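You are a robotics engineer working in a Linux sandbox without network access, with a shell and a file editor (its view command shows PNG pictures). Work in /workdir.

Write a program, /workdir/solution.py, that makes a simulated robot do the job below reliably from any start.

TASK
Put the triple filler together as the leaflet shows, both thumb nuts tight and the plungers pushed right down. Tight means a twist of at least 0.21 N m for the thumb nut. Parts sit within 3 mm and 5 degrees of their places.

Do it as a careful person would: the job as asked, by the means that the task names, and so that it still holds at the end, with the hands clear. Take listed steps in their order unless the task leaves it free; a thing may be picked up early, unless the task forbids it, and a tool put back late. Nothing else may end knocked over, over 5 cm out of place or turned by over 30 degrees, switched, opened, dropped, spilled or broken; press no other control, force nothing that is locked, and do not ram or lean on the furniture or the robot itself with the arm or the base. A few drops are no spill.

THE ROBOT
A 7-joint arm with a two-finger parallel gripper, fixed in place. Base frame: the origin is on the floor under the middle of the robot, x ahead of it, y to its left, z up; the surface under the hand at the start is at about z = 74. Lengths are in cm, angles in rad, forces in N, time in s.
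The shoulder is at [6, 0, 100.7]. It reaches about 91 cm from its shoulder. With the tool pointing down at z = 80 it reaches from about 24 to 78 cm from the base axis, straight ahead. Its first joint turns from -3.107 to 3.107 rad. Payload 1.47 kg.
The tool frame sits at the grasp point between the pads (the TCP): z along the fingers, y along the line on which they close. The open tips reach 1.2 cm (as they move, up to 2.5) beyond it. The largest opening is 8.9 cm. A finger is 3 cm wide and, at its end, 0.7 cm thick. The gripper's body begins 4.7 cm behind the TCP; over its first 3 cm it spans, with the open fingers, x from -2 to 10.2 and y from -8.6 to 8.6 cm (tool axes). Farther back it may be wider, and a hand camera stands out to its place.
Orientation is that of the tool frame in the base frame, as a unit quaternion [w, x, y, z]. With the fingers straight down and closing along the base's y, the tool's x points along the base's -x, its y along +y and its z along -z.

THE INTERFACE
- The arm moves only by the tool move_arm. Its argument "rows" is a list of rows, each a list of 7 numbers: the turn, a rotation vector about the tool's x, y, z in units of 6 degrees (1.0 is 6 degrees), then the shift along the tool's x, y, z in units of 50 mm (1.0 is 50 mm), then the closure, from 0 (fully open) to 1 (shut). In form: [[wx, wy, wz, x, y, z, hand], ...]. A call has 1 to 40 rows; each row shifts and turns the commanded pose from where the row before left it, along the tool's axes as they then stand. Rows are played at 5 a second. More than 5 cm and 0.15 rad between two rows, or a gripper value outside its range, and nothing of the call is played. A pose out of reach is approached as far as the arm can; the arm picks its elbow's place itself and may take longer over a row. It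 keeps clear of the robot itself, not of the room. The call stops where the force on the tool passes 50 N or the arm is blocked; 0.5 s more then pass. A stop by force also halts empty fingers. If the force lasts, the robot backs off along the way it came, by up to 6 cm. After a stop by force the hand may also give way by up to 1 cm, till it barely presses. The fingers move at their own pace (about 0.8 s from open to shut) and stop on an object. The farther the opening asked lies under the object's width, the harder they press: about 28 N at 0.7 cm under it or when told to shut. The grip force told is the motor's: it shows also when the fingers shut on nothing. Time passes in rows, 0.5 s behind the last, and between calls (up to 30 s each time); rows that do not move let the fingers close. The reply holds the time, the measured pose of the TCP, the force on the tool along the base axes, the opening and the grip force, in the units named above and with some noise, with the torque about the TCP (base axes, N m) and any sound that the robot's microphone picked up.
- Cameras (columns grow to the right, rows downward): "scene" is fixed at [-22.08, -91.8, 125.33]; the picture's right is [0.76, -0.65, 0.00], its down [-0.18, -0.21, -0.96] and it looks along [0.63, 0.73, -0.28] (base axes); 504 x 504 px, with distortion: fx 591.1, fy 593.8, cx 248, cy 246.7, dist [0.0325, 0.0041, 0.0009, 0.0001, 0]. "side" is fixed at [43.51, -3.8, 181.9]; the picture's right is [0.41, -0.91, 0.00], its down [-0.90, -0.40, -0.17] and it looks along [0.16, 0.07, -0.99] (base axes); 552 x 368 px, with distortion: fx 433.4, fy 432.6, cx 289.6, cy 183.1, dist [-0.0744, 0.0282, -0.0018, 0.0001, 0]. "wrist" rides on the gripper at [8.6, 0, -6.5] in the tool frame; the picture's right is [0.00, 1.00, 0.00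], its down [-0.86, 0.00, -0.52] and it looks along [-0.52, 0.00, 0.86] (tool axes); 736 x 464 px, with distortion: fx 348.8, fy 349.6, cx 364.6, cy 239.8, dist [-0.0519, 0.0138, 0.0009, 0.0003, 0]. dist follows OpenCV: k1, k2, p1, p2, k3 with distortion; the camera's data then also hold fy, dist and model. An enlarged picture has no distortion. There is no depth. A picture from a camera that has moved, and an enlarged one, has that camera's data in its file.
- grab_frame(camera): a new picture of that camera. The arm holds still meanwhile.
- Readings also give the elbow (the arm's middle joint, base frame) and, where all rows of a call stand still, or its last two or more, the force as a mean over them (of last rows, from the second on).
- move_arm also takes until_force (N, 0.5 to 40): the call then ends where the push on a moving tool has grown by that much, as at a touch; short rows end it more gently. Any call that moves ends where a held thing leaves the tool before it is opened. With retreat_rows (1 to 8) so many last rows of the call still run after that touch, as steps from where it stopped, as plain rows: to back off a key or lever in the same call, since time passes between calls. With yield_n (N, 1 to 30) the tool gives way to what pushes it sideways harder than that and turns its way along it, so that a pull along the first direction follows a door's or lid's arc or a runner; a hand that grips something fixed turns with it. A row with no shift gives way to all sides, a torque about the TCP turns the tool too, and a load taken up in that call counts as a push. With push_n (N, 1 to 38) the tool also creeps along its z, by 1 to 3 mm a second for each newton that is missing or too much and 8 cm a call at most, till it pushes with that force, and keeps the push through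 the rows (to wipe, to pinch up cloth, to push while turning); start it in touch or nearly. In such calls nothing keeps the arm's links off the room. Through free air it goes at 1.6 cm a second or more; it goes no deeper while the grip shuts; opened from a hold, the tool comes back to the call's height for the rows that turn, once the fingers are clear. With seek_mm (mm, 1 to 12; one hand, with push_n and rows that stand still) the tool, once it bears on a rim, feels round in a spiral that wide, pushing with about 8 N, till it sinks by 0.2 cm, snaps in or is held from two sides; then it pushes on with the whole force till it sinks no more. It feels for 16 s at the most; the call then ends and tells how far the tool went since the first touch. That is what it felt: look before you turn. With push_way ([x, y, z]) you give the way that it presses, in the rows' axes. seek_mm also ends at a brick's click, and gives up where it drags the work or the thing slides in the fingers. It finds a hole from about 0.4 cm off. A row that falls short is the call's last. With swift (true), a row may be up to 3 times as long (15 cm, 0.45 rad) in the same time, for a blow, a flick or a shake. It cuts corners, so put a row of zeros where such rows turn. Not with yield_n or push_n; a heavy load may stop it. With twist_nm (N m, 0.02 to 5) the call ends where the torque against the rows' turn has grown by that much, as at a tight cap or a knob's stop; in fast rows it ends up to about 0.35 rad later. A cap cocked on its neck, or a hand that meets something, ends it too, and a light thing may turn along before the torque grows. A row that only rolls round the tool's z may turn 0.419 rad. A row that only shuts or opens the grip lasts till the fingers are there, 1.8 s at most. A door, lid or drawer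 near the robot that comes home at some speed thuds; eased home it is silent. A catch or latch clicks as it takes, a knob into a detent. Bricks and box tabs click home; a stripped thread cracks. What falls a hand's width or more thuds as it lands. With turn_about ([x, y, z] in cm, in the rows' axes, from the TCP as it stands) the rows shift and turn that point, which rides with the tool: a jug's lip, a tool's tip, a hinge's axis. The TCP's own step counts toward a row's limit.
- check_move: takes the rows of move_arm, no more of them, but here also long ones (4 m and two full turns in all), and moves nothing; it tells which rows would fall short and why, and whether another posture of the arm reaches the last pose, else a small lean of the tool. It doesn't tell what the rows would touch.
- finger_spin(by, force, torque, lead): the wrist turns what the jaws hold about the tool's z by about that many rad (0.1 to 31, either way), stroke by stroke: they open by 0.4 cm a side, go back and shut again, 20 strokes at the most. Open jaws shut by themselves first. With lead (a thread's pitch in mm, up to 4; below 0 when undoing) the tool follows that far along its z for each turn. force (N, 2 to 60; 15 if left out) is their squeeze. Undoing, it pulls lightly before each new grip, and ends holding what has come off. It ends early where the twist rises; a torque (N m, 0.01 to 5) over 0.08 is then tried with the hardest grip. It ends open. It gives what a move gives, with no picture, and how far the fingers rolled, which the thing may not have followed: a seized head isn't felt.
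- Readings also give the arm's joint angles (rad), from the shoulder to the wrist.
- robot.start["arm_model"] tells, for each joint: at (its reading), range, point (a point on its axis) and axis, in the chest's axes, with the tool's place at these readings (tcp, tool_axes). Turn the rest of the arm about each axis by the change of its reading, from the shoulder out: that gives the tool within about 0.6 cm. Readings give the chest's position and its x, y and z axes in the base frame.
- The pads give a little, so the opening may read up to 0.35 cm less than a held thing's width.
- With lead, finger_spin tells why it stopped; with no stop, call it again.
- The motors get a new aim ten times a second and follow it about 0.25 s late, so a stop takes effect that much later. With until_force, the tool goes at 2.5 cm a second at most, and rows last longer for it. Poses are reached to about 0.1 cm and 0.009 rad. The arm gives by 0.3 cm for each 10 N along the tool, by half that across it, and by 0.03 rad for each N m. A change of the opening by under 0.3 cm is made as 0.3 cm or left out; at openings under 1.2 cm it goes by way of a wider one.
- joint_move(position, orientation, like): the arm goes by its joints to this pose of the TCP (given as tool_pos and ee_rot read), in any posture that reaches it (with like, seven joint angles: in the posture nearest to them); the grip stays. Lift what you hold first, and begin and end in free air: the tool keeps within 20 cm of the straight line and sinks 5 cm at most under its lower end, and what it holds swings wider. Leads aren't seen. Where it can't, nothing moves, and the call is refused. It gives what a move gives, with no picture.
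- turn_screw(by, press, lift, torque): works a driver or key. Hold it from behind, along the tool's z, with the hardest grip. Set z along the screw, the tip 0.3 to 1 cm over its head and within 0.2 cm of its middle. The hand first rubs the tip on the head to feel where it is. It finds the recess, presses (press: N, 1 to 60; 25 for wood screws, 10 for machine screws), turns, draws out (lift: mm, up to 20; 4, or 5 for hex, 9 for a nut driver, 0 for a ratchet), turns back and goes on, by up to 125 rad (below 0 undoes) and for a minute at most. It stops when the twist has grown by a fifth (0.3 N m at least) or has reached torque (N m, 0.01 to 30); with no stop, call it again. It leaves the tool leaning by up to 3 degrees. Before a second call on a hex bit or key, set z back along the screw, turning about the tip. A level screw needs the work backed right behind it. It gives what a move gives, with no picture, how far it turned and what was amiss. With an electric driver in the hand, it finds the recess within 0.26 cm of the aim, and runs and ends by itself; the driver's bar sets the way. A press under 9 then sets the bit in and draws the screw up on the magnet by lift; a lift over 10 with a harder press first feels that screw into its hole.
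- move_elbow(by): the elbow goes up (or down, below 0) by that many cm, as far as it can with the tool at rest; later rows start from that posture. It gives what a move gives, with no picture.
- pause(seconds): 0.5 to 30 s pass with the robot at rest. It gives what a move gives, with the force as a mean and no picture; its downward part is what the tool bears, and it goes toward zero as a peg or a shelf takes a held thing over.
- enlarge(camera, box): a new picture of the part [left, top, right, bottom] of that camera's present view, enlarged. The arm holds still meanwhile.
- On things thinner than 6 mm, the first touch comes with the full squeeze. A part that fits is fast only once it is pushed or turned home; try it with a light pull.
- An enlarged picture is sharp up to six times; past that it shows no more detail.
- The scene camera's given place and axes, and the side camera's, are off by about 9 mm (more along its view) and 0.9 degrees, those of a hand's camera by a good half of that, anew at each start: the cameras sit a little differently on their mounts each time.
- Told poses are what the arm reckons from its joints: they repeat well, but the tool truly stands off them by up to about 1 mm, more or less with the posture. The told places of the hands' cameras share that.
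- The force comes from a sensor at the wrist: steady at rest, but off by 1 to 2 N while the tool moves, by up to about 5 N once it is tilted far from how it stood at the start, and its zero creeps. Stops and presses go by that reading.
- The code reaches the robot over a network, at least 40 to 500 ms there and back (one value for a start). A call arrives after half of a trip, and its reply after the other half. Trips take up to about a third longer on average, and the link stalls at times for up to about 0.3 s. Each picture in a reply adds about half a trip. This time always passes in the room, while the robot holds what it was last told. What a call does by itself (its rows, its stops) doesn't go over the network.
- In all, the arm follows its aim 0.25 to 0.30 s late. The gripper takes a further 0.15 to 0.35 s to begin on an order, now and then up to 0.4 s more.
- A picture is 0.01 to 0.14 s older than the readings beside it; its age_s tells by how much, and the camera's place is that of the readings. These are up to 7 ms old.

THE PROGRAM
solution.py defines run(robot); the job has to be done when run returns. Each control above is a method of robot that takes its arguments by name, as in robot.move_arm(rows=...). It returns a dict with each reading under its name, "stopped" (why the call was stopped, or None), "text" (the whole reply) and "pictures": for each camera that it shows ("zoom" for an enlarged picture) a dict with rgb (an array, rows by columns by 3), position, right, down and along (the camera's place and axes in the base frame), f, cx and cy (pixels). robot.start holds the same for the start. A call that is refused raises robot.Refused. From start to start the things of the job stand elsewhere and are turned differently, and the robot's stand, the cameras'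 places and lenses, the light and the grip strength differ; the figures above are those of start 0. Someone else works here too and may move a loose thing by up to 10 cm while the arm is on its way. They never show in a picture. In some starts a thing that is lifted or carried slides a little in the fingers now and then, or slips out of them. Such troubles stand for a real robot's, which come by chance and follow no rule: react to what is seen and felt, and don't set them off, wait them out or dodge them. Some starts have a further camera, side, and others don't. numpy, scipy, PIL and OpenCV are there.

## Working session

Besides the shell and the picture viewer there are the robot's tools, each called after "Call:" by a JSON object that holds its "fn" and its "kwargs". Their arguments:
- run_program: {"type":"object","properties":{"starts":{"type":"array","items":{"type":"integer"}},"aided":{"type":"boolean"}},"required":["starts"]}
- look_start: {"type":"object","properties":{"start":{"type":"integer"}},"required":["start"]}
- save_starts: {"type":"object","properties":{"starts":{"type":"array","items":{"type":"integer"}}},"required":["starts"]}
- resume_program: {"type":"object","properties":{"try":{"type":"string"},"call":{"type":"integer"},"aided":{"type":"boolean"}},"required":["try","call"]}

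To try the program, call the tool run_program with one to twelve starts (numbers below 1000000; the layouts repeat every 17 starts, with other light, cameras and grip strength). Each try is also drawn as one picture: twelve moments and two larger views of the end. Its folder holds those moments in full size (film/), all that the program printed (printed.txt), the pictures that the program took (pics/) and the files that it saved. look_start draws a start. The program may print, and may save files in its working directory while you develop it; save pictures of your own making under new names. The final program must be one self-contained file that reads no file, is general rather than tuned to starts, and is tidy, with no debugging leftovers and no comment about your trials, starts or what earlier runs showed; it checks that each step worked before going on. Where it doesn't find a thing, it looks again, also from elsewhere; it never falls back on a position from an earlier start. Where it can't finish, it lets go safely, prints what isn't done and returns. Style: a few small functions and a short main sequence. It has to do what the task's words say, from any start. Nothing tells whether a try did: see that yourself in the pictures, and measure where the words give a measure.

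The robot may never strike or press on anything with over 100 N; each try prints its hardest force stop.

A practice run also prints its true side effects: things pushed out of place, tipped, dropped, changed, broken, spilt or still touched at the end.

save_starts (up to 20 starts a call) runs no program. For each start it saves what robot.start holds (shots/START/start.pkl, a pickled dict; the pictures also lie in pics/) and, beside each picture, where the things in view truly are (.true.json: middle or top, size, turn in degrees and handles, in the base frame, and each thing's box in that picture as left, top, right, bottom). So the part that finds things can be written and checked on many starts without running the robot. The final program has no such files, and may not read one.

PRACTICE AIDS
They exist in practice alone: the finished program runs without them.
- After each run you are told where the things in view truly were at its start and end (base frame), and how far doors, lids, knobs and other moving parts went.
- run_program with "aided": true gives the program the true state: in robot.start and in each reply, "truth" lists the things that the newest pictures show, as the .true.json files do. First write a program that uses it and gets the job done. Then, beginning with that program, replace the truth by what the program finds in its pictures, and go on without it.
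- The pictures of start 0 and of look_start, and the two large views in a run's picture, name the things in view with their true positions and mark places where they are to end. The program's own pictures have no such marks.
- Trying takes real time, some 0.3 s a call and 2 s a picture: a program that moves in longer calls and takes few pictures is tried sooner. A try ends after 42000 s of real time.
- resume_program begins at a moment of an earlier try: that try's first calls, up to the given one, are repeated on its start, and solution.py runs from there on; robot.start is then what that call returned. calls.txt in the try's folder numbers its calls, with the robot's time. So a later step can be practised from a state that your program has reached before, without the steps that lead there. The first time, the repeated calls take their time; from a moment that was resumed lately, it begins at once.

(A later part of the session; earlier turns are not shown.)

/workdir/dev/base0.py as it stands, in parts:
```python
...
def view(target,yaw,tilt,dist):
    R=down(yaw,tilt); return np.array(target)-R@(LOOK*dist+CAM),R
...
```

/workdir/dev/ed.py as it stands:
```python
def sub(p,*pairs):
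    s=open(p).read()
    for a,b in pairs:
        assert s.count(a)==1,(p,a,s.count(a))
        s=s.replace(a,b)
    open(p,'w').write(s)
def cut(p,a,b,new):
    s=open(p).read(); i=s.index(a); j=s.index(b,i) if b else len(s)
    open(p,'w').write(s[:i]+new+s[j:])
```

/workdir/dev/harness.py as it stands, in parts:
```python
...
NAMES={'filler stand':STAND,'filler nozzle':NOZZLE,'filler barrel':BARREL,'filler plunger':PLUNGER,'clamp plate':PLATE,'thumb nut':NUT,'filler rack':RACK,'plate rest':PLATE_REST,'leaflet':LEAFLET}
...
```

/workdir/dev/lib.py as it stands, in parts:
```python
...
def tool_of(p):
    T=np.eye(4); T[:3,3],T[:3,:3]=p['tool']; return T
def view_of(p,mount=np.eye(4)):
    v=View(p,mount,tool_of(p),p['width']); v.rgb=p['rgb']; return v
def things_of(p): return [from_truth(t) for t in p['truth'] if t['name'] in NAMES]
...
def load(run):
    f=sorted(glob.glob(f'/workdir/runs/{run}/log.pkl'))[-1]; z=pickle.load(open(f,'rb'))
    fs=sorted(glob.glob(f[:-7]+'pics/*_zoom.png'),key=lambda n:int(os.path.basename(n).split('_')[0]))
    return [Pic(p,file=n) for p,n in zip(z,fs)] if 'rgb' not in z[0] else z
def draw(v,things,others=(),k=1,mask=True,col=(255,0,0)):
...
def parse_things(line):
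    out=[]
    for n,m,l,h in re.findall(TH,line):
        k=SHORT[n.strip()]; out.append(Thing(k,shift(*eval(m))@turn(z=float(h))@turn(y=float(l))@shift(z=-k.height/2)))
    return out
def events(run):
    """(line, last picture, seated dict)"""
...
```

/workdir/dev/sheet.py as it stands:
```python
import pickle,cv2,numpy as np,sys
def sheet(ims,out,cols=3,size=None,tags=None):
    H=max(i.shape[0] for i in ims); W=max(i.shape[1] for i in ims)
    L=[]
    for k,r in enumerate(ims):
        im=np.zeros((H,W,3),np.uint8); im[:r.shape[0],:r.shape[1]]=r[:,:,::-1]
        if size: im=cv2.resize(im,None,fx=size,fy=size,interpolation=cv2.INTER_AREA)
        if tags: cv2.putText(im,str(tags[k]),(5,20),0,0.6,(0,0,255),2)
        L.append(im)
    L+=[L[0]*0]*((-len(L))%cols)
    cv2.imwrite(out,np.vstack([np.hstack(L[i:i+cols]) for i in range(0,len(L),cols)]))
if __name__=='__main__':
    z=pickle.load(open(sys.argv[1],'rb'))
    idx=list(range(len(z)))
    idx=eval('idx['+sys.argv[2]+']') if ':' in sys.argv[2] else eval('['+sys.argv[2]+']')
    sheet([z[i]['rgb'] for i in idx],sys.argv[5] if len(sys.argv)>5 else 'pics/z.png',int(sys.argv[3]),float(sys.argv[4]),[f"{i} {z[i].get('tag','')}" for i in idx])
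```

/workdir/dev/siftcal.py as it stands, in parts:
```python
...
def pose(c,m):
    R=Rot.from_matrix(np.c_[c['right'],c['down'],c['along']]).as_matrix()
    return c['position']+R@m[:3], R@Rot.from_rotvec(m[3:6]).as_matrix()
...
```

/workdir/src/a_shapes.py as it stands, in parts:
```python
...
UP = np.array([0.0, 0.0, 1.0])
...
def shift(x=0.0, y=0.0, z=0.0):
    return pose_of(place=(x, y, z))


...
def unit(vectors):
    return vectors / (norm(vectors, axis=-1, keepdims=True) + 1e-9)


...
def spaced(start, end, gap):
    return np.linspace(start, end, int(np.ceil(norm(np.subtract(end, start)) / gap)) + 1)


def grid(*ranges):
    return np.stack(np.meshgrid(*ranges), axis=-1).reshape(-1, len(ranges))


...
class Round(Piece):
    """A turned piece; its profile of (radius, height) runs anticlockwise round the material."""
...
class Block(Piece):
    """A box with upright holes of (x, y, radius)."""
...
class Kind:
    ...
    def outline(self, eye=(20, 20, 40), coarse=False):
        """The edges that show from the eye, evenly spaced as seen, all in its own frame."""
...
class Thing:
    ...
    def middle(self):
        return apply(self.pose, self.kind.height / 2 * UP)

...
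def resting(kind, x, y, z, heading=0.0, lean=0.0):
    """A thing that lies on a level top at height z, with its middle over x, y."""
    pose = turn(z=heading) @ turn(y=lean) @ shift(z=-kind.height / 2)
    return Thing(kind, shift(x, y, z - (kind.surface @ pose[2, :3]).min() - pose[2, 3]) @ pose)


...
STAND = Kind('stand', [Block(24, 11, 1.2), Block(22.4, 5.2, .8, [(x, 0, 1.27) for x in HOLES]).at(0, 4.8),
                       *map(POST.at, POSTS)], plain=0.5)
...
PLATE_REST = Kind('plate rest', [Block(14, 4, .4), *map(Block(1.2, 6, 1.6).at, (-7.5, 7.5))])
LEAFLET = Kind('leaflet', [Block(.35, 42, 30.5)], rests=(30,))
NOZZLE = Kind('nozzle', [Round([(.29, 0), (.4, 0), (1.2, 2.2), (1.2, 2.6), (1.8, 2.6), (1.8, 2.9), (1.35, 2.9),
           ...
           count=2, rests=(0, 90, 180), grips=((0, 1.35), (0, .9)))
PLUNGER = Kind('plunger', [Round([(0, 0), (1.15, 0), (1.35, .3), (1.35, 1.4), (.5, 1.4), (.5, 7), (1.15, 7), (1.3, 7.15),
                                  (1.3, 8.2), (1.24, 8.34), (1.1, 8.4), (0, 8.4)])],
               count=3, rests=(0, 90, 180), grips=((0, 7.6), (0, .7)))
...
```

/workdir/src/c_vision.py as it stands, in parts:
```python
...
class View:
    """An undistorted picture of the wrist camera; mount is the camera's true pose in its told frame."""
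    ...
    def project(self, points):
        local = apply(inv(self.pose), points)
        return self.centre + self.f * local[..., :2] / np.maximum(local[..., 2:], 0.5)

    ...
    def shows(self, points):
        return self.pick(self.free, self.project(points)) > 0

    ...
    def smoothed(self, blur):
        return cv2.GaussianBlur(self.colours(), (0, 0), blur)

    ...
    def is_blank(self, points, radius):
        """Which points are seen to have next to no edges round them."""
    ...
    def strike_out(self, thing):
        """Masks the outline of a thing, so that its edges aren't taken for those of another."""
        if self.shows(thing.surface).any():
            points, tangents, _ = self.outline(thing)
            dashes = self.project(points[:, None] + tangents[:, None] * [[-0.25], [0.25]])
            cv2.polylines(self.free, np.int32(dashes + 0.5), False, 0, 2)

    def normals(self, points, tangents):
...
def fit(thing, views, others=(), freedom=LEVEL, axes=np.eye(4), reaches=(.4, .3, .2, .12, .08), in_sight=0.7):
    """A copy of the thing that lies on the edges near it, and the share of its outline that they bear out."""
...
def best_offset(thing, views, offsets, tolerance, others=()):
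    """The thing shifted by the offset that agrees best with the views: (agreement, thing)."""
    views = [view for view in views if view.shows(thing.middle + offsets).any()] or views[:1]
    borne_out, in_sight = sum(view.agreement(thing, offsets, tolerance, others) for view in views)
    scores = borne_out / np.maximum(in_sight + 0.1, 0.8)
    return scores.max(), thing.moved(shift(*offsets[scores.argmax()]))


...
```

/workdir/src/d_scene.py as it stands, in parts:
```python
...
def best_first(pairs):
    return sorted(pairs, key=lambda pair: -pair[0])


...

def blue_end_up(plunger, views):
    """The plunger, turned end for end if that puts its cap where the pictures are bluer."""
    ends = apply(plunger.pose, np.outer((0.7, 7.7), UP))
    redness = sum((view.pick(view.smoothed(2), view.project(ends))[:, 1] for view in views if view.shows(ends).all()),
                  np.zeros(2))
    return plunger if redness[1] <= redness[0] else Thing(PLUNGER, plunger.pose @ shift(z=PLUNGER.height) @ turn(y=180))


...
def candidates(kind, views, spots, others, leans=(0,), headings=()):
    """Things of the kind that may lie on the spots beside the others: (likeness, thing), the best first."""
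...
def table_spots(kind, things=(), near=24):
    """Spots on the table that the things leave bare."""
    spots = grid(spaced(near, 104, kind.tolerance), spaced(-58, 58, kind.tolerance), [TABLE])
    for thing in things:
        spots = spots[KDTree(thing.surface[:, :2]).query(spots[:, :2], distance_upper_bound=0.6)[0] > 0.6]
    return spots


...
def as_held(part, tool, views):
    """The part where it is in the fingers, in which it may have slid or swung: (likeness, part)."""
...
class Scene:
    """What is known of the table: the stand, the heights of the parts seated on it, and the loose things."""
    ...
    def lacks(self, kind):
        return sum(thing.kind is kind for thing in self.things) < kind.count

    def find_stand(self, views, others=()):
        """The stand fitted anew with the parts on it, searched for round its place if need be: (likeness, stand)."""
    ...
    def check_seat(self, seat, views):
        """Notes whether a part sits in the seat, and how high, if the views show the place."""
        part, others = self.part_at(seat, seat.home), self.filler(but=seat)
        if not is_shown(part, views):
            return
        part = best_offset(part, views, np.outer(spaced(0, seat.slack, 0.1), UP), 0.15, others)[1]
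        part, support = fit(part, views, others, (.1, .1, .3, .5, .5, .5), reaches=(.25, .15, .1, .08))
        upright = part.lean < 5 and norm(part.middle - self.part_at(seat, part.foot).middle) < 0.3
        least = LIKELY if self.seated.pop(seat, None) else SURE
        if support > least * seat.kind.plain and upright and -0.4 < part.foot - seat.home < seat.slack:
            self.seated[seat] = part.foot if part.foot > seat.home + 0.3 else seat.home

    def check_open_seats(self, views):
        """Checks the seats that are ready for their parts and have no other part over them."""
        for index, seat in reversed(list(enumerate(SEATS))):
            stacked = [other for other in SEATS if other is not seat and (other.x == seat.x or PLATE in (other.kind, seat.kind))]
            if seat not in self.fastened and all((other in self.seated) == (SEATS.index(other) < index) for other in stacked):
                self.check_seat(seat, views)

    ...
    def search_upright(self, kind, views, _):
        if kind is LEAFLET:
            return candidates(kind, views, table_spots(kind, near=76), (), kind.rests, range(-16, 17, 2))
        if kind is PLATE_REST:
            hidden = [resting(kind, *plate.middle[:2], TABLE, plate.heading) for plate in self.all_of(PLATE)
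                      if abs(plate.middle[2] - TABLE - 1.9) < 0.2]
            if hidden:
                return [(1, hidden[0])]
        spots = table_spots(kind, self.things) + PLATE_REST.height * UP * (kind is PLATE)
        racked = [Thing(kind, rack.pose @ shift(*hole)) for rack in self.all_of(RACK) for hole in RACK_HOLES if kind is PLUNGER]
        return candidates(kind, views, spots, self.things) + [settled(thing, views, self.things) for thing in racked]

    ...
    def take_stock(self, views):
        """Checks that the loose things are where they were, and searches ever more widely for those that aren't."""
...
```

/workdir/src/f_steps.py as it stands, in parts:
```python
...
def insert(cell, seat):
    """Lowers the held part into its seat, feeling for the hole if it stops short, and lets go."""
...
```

```bash
cd /workdir/dev && export OMP_NUM_THREADS=1 OPENBLAS_NUM_THREADS=1 && cat > t31.py <<'E'
from lib import *
res={}
for run in sorted(os.path.basename(d) for p in sys.argv[1:] for d in glob.glob('/workdir/runs/'+p)):
    if not os.path.exists(f'/workdir/runs/{run}/log.pkl'): continue
    try:
      for line,z,pic,seated in events(run):
        if 'find_stand' in line: st=parse_things(line)[0]
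        if 'as_held' in line:
            p=z[pic]; a,b=parse_things(line)
            ts=[t for q in z for t in q['truth'] if t['name']=='filler stand'][0]
            tr=[t for t in p['truth'] if NAMES.get(t['name']) is b.kind and norm(np.array(t['centre'])-b.middle)<2]
            if not tr: continue
            R=tool_of(p)[:3,:3]; x=unit(R[:2,0]); M=np.array([x,[-x[1],x[0]]])
            es=M@(st.middle-ts['centre'])[:2]; eb=M@(b.middle-tr[0]['centre'])[:2]; ea=M@(a.middle-tr[0]['centre'])[:2]
            if tr[0]['tilt']==0: res.setdefault(b.kind.name,[]).append([*es,*eb,*(eb-es),*np.degrees(M@b.pose[:2,2]),b.middle[2]-tr[0]['centre'][2]])
            if b.kind is PLUNGER: print(run,es,ea,eb,'lean',np.degrees(M@a.pose[:2,2]),np.degrees(M@b.pose[:2,2]),tr[0]['tilt'])
    except EOFError: pass
for k,v in res.items(): print(k,len(v),np.mean(v,0),np.std(v,0))
E
python3 t31.py '021*' 014_start{2,8,9,10,12}
```

```text
014_start10 [0.02 0.02] [-0.03  0.02] [-0.01  0.03] lean [-0.08 -0.06] [ 1.09 -0.87] 1
014_start10 [ 0.05 -0.01] [-0.1   0.12] [-0.02  0.06] lean [-0.3   0.01] [ 1.07 -0.25] 0
014_start10 [0.08 0.03] [-0.13 -0.03] [-0.02  0.01] lean [ 0.17 -0.1 ] [ 1.7  -0.58] 0
014_start12 [-0.1  -0.02] [-0.06 -0.04] [-0.19 -0.07] lean [0.  0.2] [1.49 0.18] 0
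014_start12 [-0.04 -0.08] [-0.04 -0.02] [-0.09  0.01] lean [-0.17  0.11] [ 1.33 -0.43] 0
014_start12 [-0.14  0.01] [ 0.02 -0.02] [-0.1 -0. ] lean [ 0.11 -0.17] [ 1.6  -0.12] 0
014_start2 [-0.24  0.16] [-0.27  0.08] [-0.11  0.07] lean [0.2  0.03] [-1.08  0.23] 2
014_start2 [-0.01  0.24] [-0.02 -0.03] [-0.08 -0.04] lean [-0.23 -0.19] [ 1.01 -0.44] 0
014_start2 [0.03 0.18] [ 0.03 -0.1 ] [ 0.06 -0.05] lean [-0.1   0.17] [1.1  0.01] 0
014_start8 [-0.21 -0.07] [0.11 0.05] [0.11 0.05] lean [-0.06 -0.08] [-0.06 -0.08] 0
014_start8 [-0.02 -0.24] [ 0.01 -0.04] [-0.04 -0.05] lean [-0.02 -0.4 ] [ 1.5  -0.54] 0
014_start8 [-0.23  0.11] [ 0.01 -0.05] [-0.05 -0.04] lean [ 0.2  -0.04] [ 1.68 -0.25] 0
014_start9 [-0.04  0.09] [ 0.11 -0.03] [0.01 0.01] lean [-0.09 -0.05] [ 1.5 -0. ] 0
014_start9 [-0.02  0.05] [0.04 0.  ] [-0.05  0.02] lean [-0.03  0.09] [1.4  0.07] 0
014_start9 [-0.01  0.04] [ 0.02 -0.03] [-0.04 -0.04] lean [-0.09 -0.29] [ 1.58 -0.27] 0
021_start13 [ 0.07 -0.08] [-0.06  0.02] [-0.06  0.02] lean [ 0.45 -0.22] [ 0.45 -0.22] 0
021_start13 [ 0.1 -0.1] [-0.13  0.01] [-0.01  0.  ] lean [-0.01  0.1 ] [ 1.5  -0.03] 0
021_start13 [ 0.12 -0.09] [-0.04 -0.03] [ 0.06 -0.  ] lean [0.02 0.3 ] [1.5  0.01] 0
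021_start14 [0.07 0.08] [ 0.09 -0.03] [-0.02 -0.01] lean [-0.27 -0.12] [1.29 0.16] 0
021_start14 [0.07 0.12] [0. 0.] [0. 0.] lean [-0.01 -0.1 ] [-0.01 -0.1 ] 0
021_start14 [0.03 0.12] [-0.02  0.02] [ 0.02 -0.04] lean [0.25 0.16] [0.7  0.39] 1
021_start14 [0.03 0.12] [ 0.02 -0.06] [ 0.02 -0.06] lean [ 0.17 -0.1 ] [ 0.17 -0.1 ] 1
021_start15 [0.1  0.03] [-0.11 -0.03] [-0.11 -0.03] lean [ 0.  -0.2] [ 1.65 -0.41] 0
021_start15 [0.09 0.04] [-0.09  0.01] [-0.09  0.01] lean [ 0.14 -0.14] [1.7  0.04] 0
021_start15 [0.05 0.02] [-0.06 -0.08] [-0.1  -0.08] lean [0.1  0.17] [ 1.38 -0.21] 0
021_start16 [-0.1  -0.01] [-0.12 -0.01] [-0.02 -0.02] lean [ 0.12 -0.16] [ 1.58 -0.26] 0
021_start16 [-0.05  0.11] [-0.08 -0.01] [-0.11 -0.  ] lean [-0.07 -0.07] [ 1.14 -0.38] 0
021_start17 [0.   0.01] [ 0.08 -0.01] [-0.03 -0.01] lean [-0.19 -0.07] [ 1.5  -0.55] 0
021_start17 [0.03 0.01] [-0.13  0.02] [-0.13  0.02] lean [ 0.27 -0.14] [ 0.27 -0.14] 1
021_start17 [ 0.03 -0.02] [ 0.09 -0.01] [ 0.09 -0.01] lean [-0.08 -0.06] [-0.08 -0.06] 0
021_start18 [-0.    0.02] [ 0.09 -0.06] [ 0.   -0.09] lean [ 0.  -0.3] [ 1.8  -0.06] 0
021_start18 [0.01 0.05] [-0.37 -0.03] [-0.08  0.  ] lean [ 0.1  -0.01] [-4.99 -0.08] 7
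021_start18 [0.04 0.04] [-0.22 -0.04] [-0.22 -0.04] lean [ 0.11 -0.17] [ 0.11 -0.17] 1
021_start18 [-0.07 -0.06] [0. 0.] [-0.08 -0.02] lean [-0.19 -0.23] [1.2  0.03] 0
021_start20 [-0.03  0.03] [ 0.04 -0.03] [ 0.04 -0.03] lean [-0.18 -0.24] [-0.18 -0.24] 0
021_start20 [0.06 0.07] [-0.19 -0.08] [-0.19 -0.08] lean [-0.17 -0.1 ] [-0.17 -0.1 ] 2
021_start20 [-0.05 -0.03] [-0.15 -0.02] [-0.15 -0.02] lean [ 0.09 -0.18] [ 0.09 -0.18] 1
021_start22 [-0.01  0.04] [-0.03  0.02] [-0.03  0.02] lean [0.29 0.08] [0.29 0.08] 0
021_start22 [-0.01  0.01] [-0.06  0.03] [-0.12 -0.01] lean [-0.39  0.07] [1.89 0.22] 1
021_start22 [-0.02  0.03] [-0.12  0.  ] [-0.14  0.01] lean [ 0.4  -0.04] [1.4  0.01] 0
021_start25 [-0.13  0.03] [-0.01  0.03] [-0.01  0.03] lean [0.27 0.14] [0.27 0.14] 0
021_start25 [-0.09 -0.09] [-0.07 -0.  ] [-0.2  -0.06] lean [-0.01 -0.3 ] [ 1.48 -0.23] 0
021_start28 [-0.07 -0.05] [-0.03 -0.01] [-0.07 -0.03] lean [-0.3   0.02] [ 1.   -0.09] 0
021_start28 [-0.07 -0.06] [-0.46 -0.05] [-0.11 -0.04] lean [-0.03 -0.1 ] [-6.19  0.11] 8
021_start28 [-0.07 -0.07] [-0.58  0.  ] [-0.22 -0.05] lean [ 0.3 -0. ] [-7.58  0.12] 9
021_start28 [-0.04 -0.06] [-0.14 -0.04] [-0.14 -0.04] lean [-0.2  -0.03] [-0.2  -0.03] 0
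021_start28 [-0.1 -0. ] [-0.01 -0.06] [-0.11 -0.09] lean [-0.38 -0.11] [ 1.29 -0.14] 0
021_start28 [-0.11  0.01] [ 0.01 -0.02] [-0.09  0.03] lean [0.09 0.04] [ 1.6  -0.04] 0
barrel 43 [-0.01 -0.02 -0.05 -0.03 -0.04 -0.01 -0.04  0.02  0.01] [0.07 0.06 0.06 0.04 0.08 0.06 0.14 0.14 0.05]
clamp plate 15 [ 0.01  0.01 -0.04 -0.02 -0.05 -0.02 -0.23  0.    0.  ] [0.07 0.07 0.05 0.04 0.08 0.07 0.11 0.   0.05]
thumb nut 24 [-0.02  0.   -0.03 -0.02 -0.01 -0.02 -0.01  0.02  0.01] [0.08 0.07 0.08 0.04 0.1  0.08 0.13 0.15 0.06]
plunger 36 [-0.02  0.01 -0.05 -0.01 -0.03 -0.02  1.12 -0.15  0.02] [0.08 0.09 0.07 0.04 0.1  0.09 0.61 0.2  0.06]
nozzle 28 [-0.02 -0.02 -0.03 -0.03 -0.01 -0.01  0.02 -0.01  0.02] [0.06 0.05 0.06 0.05 0.06 0.05 0.14 0.14 0.08]
```

```bash
cd /workdir/dev && export OMP_NUM_THREADS=1 OPENBLAS_NUM_THREADS=1 && cat > t32.py <<'E'
from lib import *
ims=[]
for run in ['021_start15','021_start13','021_start16','021_start25']:
    n=0
    for line,z,pic,seated in events(run):
        if ('as_held' in line and 'lunger' in line and n==0) or ('look_again' in line and 'l90' in line and n==1):
            n+=1
            p=z[pic]; a,b=parse_things(line); v=view_of(p,p['mount']); t=a if n==1 else b
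            im=draw(v,[t],k=3,mask=False); q=v.project(t.surface)*3; lo=np.maximum(q.min(0)-40,0).astype(int); hi=(q.max(0)+40).astype(int)
            c=im[lo[1]:hi[1],lo[0]:hi[0]]; s=900/c.shape[0]; ims.append(cv2.resize(c,(int(c.shape[1]*s),900)))
cv2.imwrite('/workdir/pics/z.png',np.hstack(ims)[:,:,::-1])
E
python3 t32.py
```

```text
(no output)
```

View /workdir/pics/z.png

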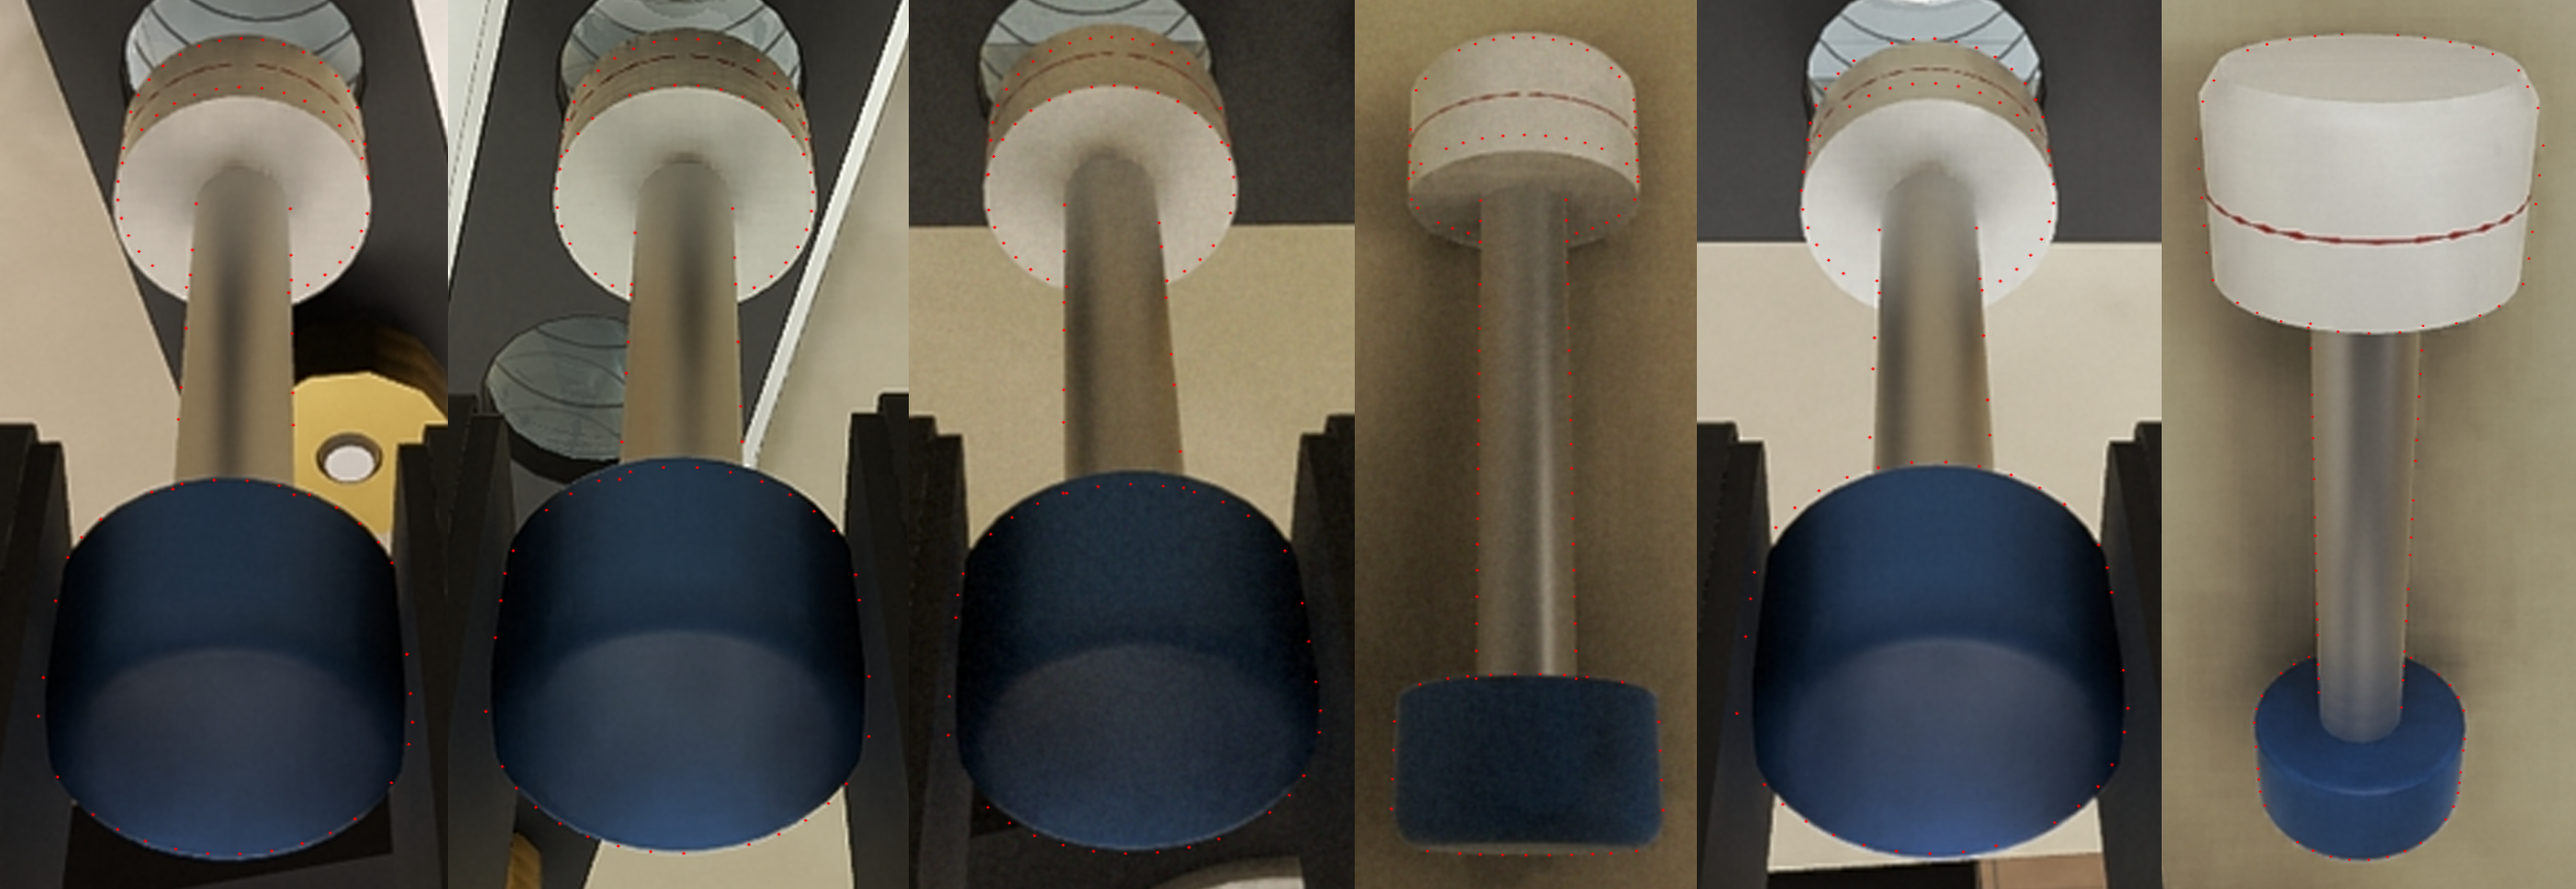

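```bash
cd /workdir/dev && export OMP_NUM_THREADS=1 OPENBLAS_NUM_THREADS=1 && cat > t33.py <<'E'
from lib import *
data=[]
for run in ['021_start15','021_start13','021_start16','021_start25','021_start22','021_start28']:
    n=0
    for line,z,pic,seated in events(run):
        if 'look_again' in line and 'lunger' in line and n<6:
            n+=1; p=z[pic]; a,b=parse_things(line); v=view_of(p,p['mount'])
            if 80<b.lean<100: b=resting(PLUNGER,*b.middle[:2],74,b.heading,90)
            elif a.lean<1: b=Thing(PLUNGER,shift(*b.middle[:2],74.6 if a.foot>.4 else 74))
            data.append((b,[v]))
print(len(data),sum(b.lean>45 for b,_ in data))
View.smoothed=lru_cache(120)(View.smoothed.__wrapped__)
def kind(p):
    r0,c,R,H,s,zb,rc,f=p
    return replace(PLUNGER,pieces=[Round([(0,0),(r0,0),(R,c),(R,H),(s,H),(s,zb),(rc-f,zb),(rc,zb+f),(rc,8.4-f),(rc-f,8.4),(0,8.4)])])
def score(k): return np.mean([fit(Thing(k,b.pose),V,reaches=(.2,.12,.08))[1] for b,V in data])
print(score(PLUNGER))
p=np.array([1.2,.15,1.35,1.6,.5,7,1.3,.1]); best=score(kind(p)); print(best)
for step in (.05,.025):
  for i in range(8):
    for d in (step,-step):
        while True:
            q=p.copy(); q[i]+=d; s=score(kind(q))
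            if s>best+.001: best,p=s,q
            else: break
  print(step,p.round(3).tolist(),best,flush=True)
E
timeout 570 python3 t33.py
```

```text
23 4
0.6062681371956152
0.6734817198554368
0.05 [1.2, 0.25, 1.35, 1.7, 0.5, 7.1, 1.3, 0.1] 0.7042487632764114
0.025 [1.175, 0.25, 1.35, 1.725, 0.5, 7.1, 1.3, 0.1] 0.707733170327937
```

```bash
cd /workdir && export OMP_NUM_THREADS=1 OPENBLAS_NUM_THREADS=1 && python3 - <<'E'
import sys; sys.path.insert(0,'dev')
from ed import *
sub('src/a_shapes.py',("""Round([(0, 0), (1.15, 0), (1.35, .3), (1.35, 1.4), (.5, 1.4), (.5, 7), (1.15, 7), (1.3, 7.15),
                                  (1.3, 8.2), (1.24, 8.34), (1.1, 8.4), (0, 8.4)])]""","""Round([(0, 0), (1.18, 0), (1.35, .25), (1.35, 1.7), (.5, 1.7), (.5, 7.1), (1.2, 7.1),
                                  (1.3, 7.2), (1.3, 8.3), (1.2, 8.4), (0, 8.4)])]"""))
E
cd dev; cat > t34.py <<'E'
from lib import *
o=[]
for run in sorted(os.path.basename(d) for d in glob.glob('/workdir/runs/021*')):
    for line,z,pic,seated in events(run):
        if 'as_held' in line and 'lunger' in line:
            p=z[pic]; a,b=parse_things(line); q,c=as_held(a,tool_of(p),[view_of(p,p['mount'])])
            tr=[t for t in p['truth'] if NAMES.get(t['name']) is b.kind and norm(np.array(t['centre'])-b.middle)<2][0]
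            R=tool_of(p)[:3,:3]; x=unit(R[:2,0]); M=np.array([x,[-x[1],x[0]]])
            print(run,'%.2f'%q,np.degrees(M@b.pose[:2,2]),np.degrees(M@c.pose[:2,2]),tr['tilt'],M@(c.middle-tr['centre'])[:2],'%.2f'%(c.middle-tr['centre'])[2])
E
python3 t34.py
```

```text
021_start13 1.23 [ 0.45 -0.22] [ 0.45 -0.22] 0 [-0.06  0.02] 0.07
021_start13 1.43 [ 1.5  -0.03] [ 0.29 -0.09] 0 [0.08 0.  ] 0.12
021_start13 1.33 [1.5  0.01] [0.02 0.3 ] 0 [-0.04 -0.03] -0.02
021_start14 1.33 [1.29 0.16] [-0.27 -0.12] 0 [ 0.09 -0.03] 0.02
021_start14 1.39 [-0.01 -0.1 ] [-0.01 -0.1 ] 0 [0. 0.] 0.04
021_start14 1.42 [0.7  0.39] [-0.16  0.47] 1 [ 0.04 -0.04] -0.02
021_start14 1.34 [ 0.17 -0.1 ] [ 0.17 -0.1 ] 1 [ 0.02 -0.06] 0.03
021_start15 1.39 [ 1.65 -0.41] [ 0.  -0.2] 0 [-0.11 -0.03] -0.01
021_start15 1.39 [1.7  0.04] [ 0.14 -0.14] 0 [-0.09  0.01] -0.04
021_start15 1.41 [ 1.38 -0.21] [0.1  0.17] 0 [-0.06 -0.08] 0.00
021_start16 1.36 [ 1.58 -0.26] [ 0.42 -0.34] 0 [ 0.09 -0.01] 0.06
021_start16 1.41 [ 1.14 -0.38] [-0.07 -0.07] 0 [-0.08 -0.01] -0.04
021_start17 1.29 [ 1.5  -0.55] [-0.19 -0.07] 0 [ 0.08 -0.01] 0.05
021_start17 1.32 [ 0.27 -0.14] [-0.61  0.04] 1 [0.09 0.  ] -0.03
021_start17 1.29 [-0.08 -0.06] [-0.08 -0.06] 0 [ 0.09 -0.01] 0.01
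021_start18 1.37 [ 1.8  -0.06] [ 0.  -0.3] 0 [ 0.09 -0.06] -0.02
021_start18 1.43 [-4.99 -0.08] [-6.39 -0.1 ] 7 [0.05 0.01] 0.06
021_start18 1.32 [ 0.11 -0.17] [-0.74 -0.27] 1 [ 0.   -0.04] -0.05
021_start18 1.39 [1.2  0.03] [-0.19 -0.23] 0 [0. 0.] -0.02
021_start20 1.27 [-0.18 -0.24] [-0.18 -0.24] 0 [ 0.04 -0.03] 0.03
021_start20 1.31 [-0.17 -0.1 ] [-1.15 -0.09] 2 [ 0.01 -0.06] 0.01
021_start20 1.35 [ 0.09 -0.18] [-0.35 -0.1 ] 1 [ 0.03 -0.05] -0.08
021_start22 1.24 [0.29 0.08] [0.29 0.08] 0 [-0.03  0.02] -0.03
021_start22 1.17 [1.89 0.22] [-0.39  0.07] 1 [-0.06  0.03] -0.20
021_start22 1.28 [1.4  0.01] [0.56 0.03] 0 [-0.04  0.02] -0.04
021_start25 1.26 [0.27 0.14] [0.27 0.14] 0 [-0.01  0.03] 0.02
021_start25 1.29 [ 1.48 -0.23] [-0.01 -0.3 ] 0 [-0.07 -0.  ] 0.02
021_start28 1.25 [ 1.   -0.09] [-0.3   0.02] 0 [-0.03 -0.01] 0.01
021_start28 1.46 [-6.19  0.11] [-7.45 -0.04] 8 [ 0.03 -0.03] 0.01
021_start28 1.48 [-7.58  0.12] [-8.79  0.12] 9 [-0.02 -0.04] -0.03
021_start28 1.15 [-0.2  -0.03] [-0.2  -0.03] 0 [-0.14 -0.04] -0.07
021_start28 1.34 [ 1.29 -0.14] [-0.38 -0.11] 0 [-0.01 -0.06] 0.03
021_start28 1.28 [ 1.6  -0.04] [0.09 0.04] 0 [ 0.01 -0.02] 0.04
```

```bash
cd /workdir/dev && export OMP_NUM_THREADS=1 OPENBLAS_NUM_THREADS=1 && cat > t25.py <<'E'
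from lib import *
for run in sys.argv[1:]:
    z=load(run); V=[view_of(p,p['mount']) for p in z[6:18]]
    true=[t for p in z for t in things_of(p) if t.kind is LEAFLET][0]
    t0=time.time(); c=Scene(None).search_upright(LEAFLET,V,None)
    def bl(t): return sum(v.is_blank(t.surface,3).sum() for v in V)/sum(v.shows(t.surface).sum() for v in V)
    print(run,' '.join('%.2f %s b%.2f |'%(q,(t.middle-true.middle)[:2].round(1),bl(t)) for q,t in c[:3]))
E
python3 t25.py $(cd ../runs; ls -d 021* 019* 014_start{2,8,9,10,12} 013_start{4,5,6,7} 012*)
```

```text
012_start0 1.12 [0.4 0. ] b0.00 | 0.52 [  0.1 -11. ] b0.13 | 0.33 [-14.7 -36.7] b0.49 |
012_start1 1.03 [0.4 0.1] b0.00 | 0.93 [ 0.8 10.7] b0.09 | 0.33 [ -6.8 -22.1] b0.31 |
013_start4 0.93 [ 0.1 -0. ] b0.00 | 0.45 [  0.9 -11. ] b0.12 | 0.36 [-12.6 -37.8] b0.48 |
013_start5 0.73 [0.1 1.1] b0.00 | 0.70 [-0.  0.] b0.00 | 0.56 [-0.2 10.7] b0.06 |
013_start6 0.69 [ 0.1 -0.1] b0.00 | 0.40 [-14.1  -6.9] b0.22 | 0.37 [-14.1  -5.1] b0.21 |
013_start7 0.81 [ 0. -0.] b0.00 | 0.47 [  0.4 -11. ] b0.12 | 0.28 [-9.3 21. ] b0.32 |
014_start10 0.91 [ 0.5 -0. ] b0.00 | 0.49 [ 0.4 10.8] b0.05 | 0.43 [ -9.2 -28.8] b0.43 |
014_start12 0.84 [0.4 0. ] b0.00 | 0.39 [-14.7  -5.1] b0.19 | 0.37 [-14.7 -13.9] b0.21 |
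014_start2 1.17 [0.5 0.1] b0.00 | 0.40 [-16.2 -21.5] b0.31 | 0.38 [-15.6 -16. ] b0.26 |
014_start8 0.99 [-0.1 -0. ] b0.00 | 0.84 [ 0.4 10.6] b0.14 | 0.68 [  0.  -10.9] b0.08 |
014_start9 0.92 [ 0. -0.] b0.00 | 0.82 [  0.8 -11.1] b0.11 | 0.32 [1.9 0.1] b0.00 |
019_start11 0.73 [-0.  -0.2] b0.00 | 0.39 [-12.7 -39.2] b0.49 | 0.34 [-15.2  -8.1] b0.22 |
021_start13 1.07 [ 0.6 -0.2] b0.00 | 0.85 [ 0.9 10.5] b0.04 | 0.65 [  0.2 -11. ] b0.11 |
021_start14 0.77 [ 0.2 10.7] b0.07 | 0.75 [ 0.3 -0. ] b0.00 | 0.34 [-14.2 -34.8] b0.37 |
021_start15 0.82 [ 0.3 -0.1] b0.00 | 0.79 [ 0.4 10.7] b0.13 | 0.43 [ 2.7 -0.6] b0.00 |
021_start16 0.74 [0.3 0. ] b0.00 | 0.24 [-9.4 16.6] b0.24 | 0.23 [ -8.7 -29.4] b0.40 |
021_start17 0.81 [0.2 0. ] b0.00 | 0.54 [ 0.1 -2.3] b0.00 | 0.35 [-14.7 -36.7] b0.48 |
021_start18 1.06 [ 0.5 -0.1] b0.00 | 1.05 [ 0.9 10.7] b0.10 | 0.37 [-12.4 -39.4] b0.53 |
021_start20 0.86 [ 0.4 10.4] b0.11 | 0.71 [ 0.2 -0.3] b0.00 | 0.48 [-16.3  -6.4] b0.32 |
021_start22 1.16 [ 0.3 -0.1] b0.00 | 1.04 [0.3 1. ] b0.00 | 0.41 [-0.3 10.7] b0.06 |
021_start25 0.70 [0.  0.1] b0.00 | 0.55 [ 0.  10.7] b0.14 | 0.34 [-10.1 -34.8] b0.41 |
021_start28 0.91 [-0.2 -0.1] b0.00 | 0.42 [-15.   -1.7] b0.22 | 0.30 [-15.1  -8.1] b0.23 |
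```

```bash
cd /workdir && export OMP_NUM_THREADS=1 OPENBLAS_NUM_THREADS=1 && python3 - <<'E'
import sys; sys.path.insert(0,'dev')
from ed import *
sub('src/a_shapes.py',("[Block(.35, 42, 30.5)], rests=(30,))","[Block(.35, 42, 30.5)], plain=0.45, rests=(30,))"))
sub('src/d_scene.py',("""            return candidates(kind, views, table_spots(kind, near=76), (), kind.rests, range(-16, 17, 2))
""","""            found = candidates(kind, views, table_spots(kind, near=76), (), kind.rests, range(-16, 17, 2))
            return [pair for pair in found if is_printed_all_over(pair[1], views)]
"""),
("""def blue_end_up(""","""def is_printed_all_over(thing, views):
    points = thing.surface
    return sum(view.is_blank(points, 3).sum() for view in views) < 0.025 * sum(view.shows(points).sum() for view in views)


def blue_end_up("""),
("""        part = best_offset(part, views, np.outer(spaced(0, seat.slack, 0.1), UP), 0.15, others)[1]
        part, support = fit(part, views, others, (.1, .1, .3, .5, .5, .5), reaches=(.25, .15, .1, .08))
""","""        raised = best_offset(part, views, grid((-.15, 0, .15), (-.15, 0, .15), spaced(0, seat.slack, 0.1)), 0.15, others)[1]
        support, part = best_first(fit(guess, views, others, (.1, .1, .3, .5, .5, .5), reaches=(.25, .15, .1, .08))[::-1]
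                                   for guess in (part, raised))[0]
"""))
sub('src/c_vision.py',('''        """Masks the outline of a thing, so that its edges aren't taken for those of another."""
        if self.shows(thing.surface).any():
            points, tangents, _ = self.outline(thing)
            dashes = self.project(points[:, None] + tangents[:, None] * [[-0.25], [0.25]])
            cv2.polylines(self.free, np.int32(dashes + 0.5), False, 0, 2)
''','''        """Masks the outline of a thing, and all of the leaflet, so that its edges aren't taken for those of another."""
        if self.shows(thing.surface).any():
            points, tangents, _ = self.outline(thing)
            dashes = np.int32(self.project(points[:, None] + tangents[:, None] * [[-0.25], [0.25]]) + 0.5)
            cv2.polylines(self.free, dashes, False, 0, 2)
            if thing.kind is LEAFLET:
                cv2.fillConvexPoly(self.free, cv2.convexHull(dashes[:, 0]), 0)
'''))
E
cd dev; cat plantest.py | head -50; cat > t35.py <<'E'
from lib import *
for run in sys.argv[1:]:
    z=load(run); V=[view_of(p,p['mount']) for p in z[6:18]]
    st=[t for p in z for t in things_of(p) if t.kind is STAND][0]
    t0=time.time(); sc=Scene(st); sc.stand=sc.find_stand(V)[1]; sc.check_open_seats(V); sc.take_stock(V)
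    Q={id(t):l for l,t in sc.found}
    print(run,'%.0fs'%(time.time()-t0),len(sc.seated),'; '.join('%s %d,%d,%.1f l%d q%.2f'%(t.kind.name[-4:],*t.middle[:2].round(),t.foot,t.lean,Q[id(t)]) for t in sc.loose if Q[id(t)]<.95 or t.middle[0]>80),[k.name for k in NAMES.values() if sc.lacks(k)])
E
python3 t35.py 019_start11 021_start14 021_start13 021_start20 021_start18
```

```text
import pickle,json,time,types
exec(''.join(open(f'src/{n}.py').read() for n in ('a_shapes','b_arm','d_plan')))
NAMES={'filler stand':STAND,'filler nozzle':NOZZLE,'filler barrel':BARREL,'filler plunger':PLUNGER,'clamp plate':PLATE,'thumb nut':NUT,'filler rack':RACK,'plate rest':PLATE_REST,'leaflet':LEAFLET}
def from_truth(t):
    k=NAMES[t['name']]; x,y,_=t['centre']
    if k is LEAFLET: return Thing(k,shift(x,y,74)@turn(z=t['yaw']+90)@shift(-9.55)@turn(y=28))
    return resting(k,x,y,t['foot_top_z'][0],t['yaw'],t['tilt'])
if __name__=='__main__':
  for s in range(17):
    d=pickle.load(open(f'shots/{s}/start.pkl','rb')); T={}
    for c in d['pictures']:
        for t in json.load(open(f'shots/{s}/pics/000_{c}.true.json'))['things']:
            if t['name'] in NAMES: T[(t['name'],tuple(t['centre']))]=from_truth(t)
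    T=list(T.values()); arm=Arm(types.SimpleNamespace(start=d)); stand=[t for t in T if t.kind is STAND][0]
    out=[]; t0=time.time()
    for kind,xs,z in ((NOZZLE,HOLES,2.8+1.4),(BARREL,HOLES,5.7),(PLATE,(0,),11.7),(NUT,POSTS,12.3),(PLUNGER,HOLES,6.9)):
        for x,part in zip(xs,sorted([t for t in T if t.kind is kind],key=lambda t:-norm(t.middle[:2]))):
            obst=np.vstack([t.surface for t in T if t is not part]); seat=stand.pose@shift(x,0,z)
            r=plan_transfer(arm,part,obst,lambda g:[(0,seat@turn(z=a)) for a in range(0,360,15 if kind.is_round else 180)] if g.lean<=kind.max_lean+1 else [])
            out.append(kind.name[-5:]+(':%d/%d>%d'%(round(r[0].lean),to_terms(r[0].tool)[5],to_terms(r[1]@inv(r[0].held.pose))[5]) if r else ':NONE'))
            part.pose=seat@shift(z=-1.4*(kind is NOZZLE))
    print(s,'%.0fs'%(time.time()-t0),' '.join(out),flush=True)Traceback (most recent call last):
  File "/workdir/dev/t35.py", line 5, in <module>
    t0=time.time(); sc=Scene(st); sc.stand=sc.find_stand(V)[1]; sc.check_open_seats(V); sc.take_stock(V)
                                                                                        ~~~~~~~~~~~~~^^^
  File "<string>", line 945, in take_stock
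  File "<string>", line 908, in admit
  File "<string>", line 620, in strike_out
cv2.error: OpenCV(4.12.0) /io/opencv/modules/imgproc/src/convhull.cpp:143: error: (-215:Assertion failed) total >= 0 && (depth == CV_32F || depth == CV_32S) in function 'convexHull'
```

```bash
cd /workdir && export OMP_NUM_THREADS=1 OPENBLAS_NUM_THREADS=1 && sed -i 's/cv2.convexHull(dashes\[:, 0\])/cv2.convexHull(np.vstack(dashes))/' src/c_vision.py && cd dev && python3 t35.py 019_start11 021_start14 021_start13 021_start20 021_start18
```

```text
019_start11 24s 2 flet 92,5,0.1 l29 q0.97; zzle 91,30,4.1 l180 q0.79 []
021_start14 15s 0 flet 93,-10,0.1 l29 q1.00; rrel 84,-38,0.0 l0 q1.05; zzle 86,22,0.0 l0 q0.95; zzle 46,27,0.0 l0 q0.92 []
021_start13 15s 0 flet 93,-9,0.1 l29 q1.42; zzle 86,17,0.0 l0 q0.94 []
021_start20 16s 0 flet 93,-2,0.1 l29 q0.94; zzle 49,19,0.0 l0 q0.92; zzle 76,14,0.0 l0 q0.89 []
021_start18 14s 0 flet 90,9,0.1 l29 q1.41 []
```

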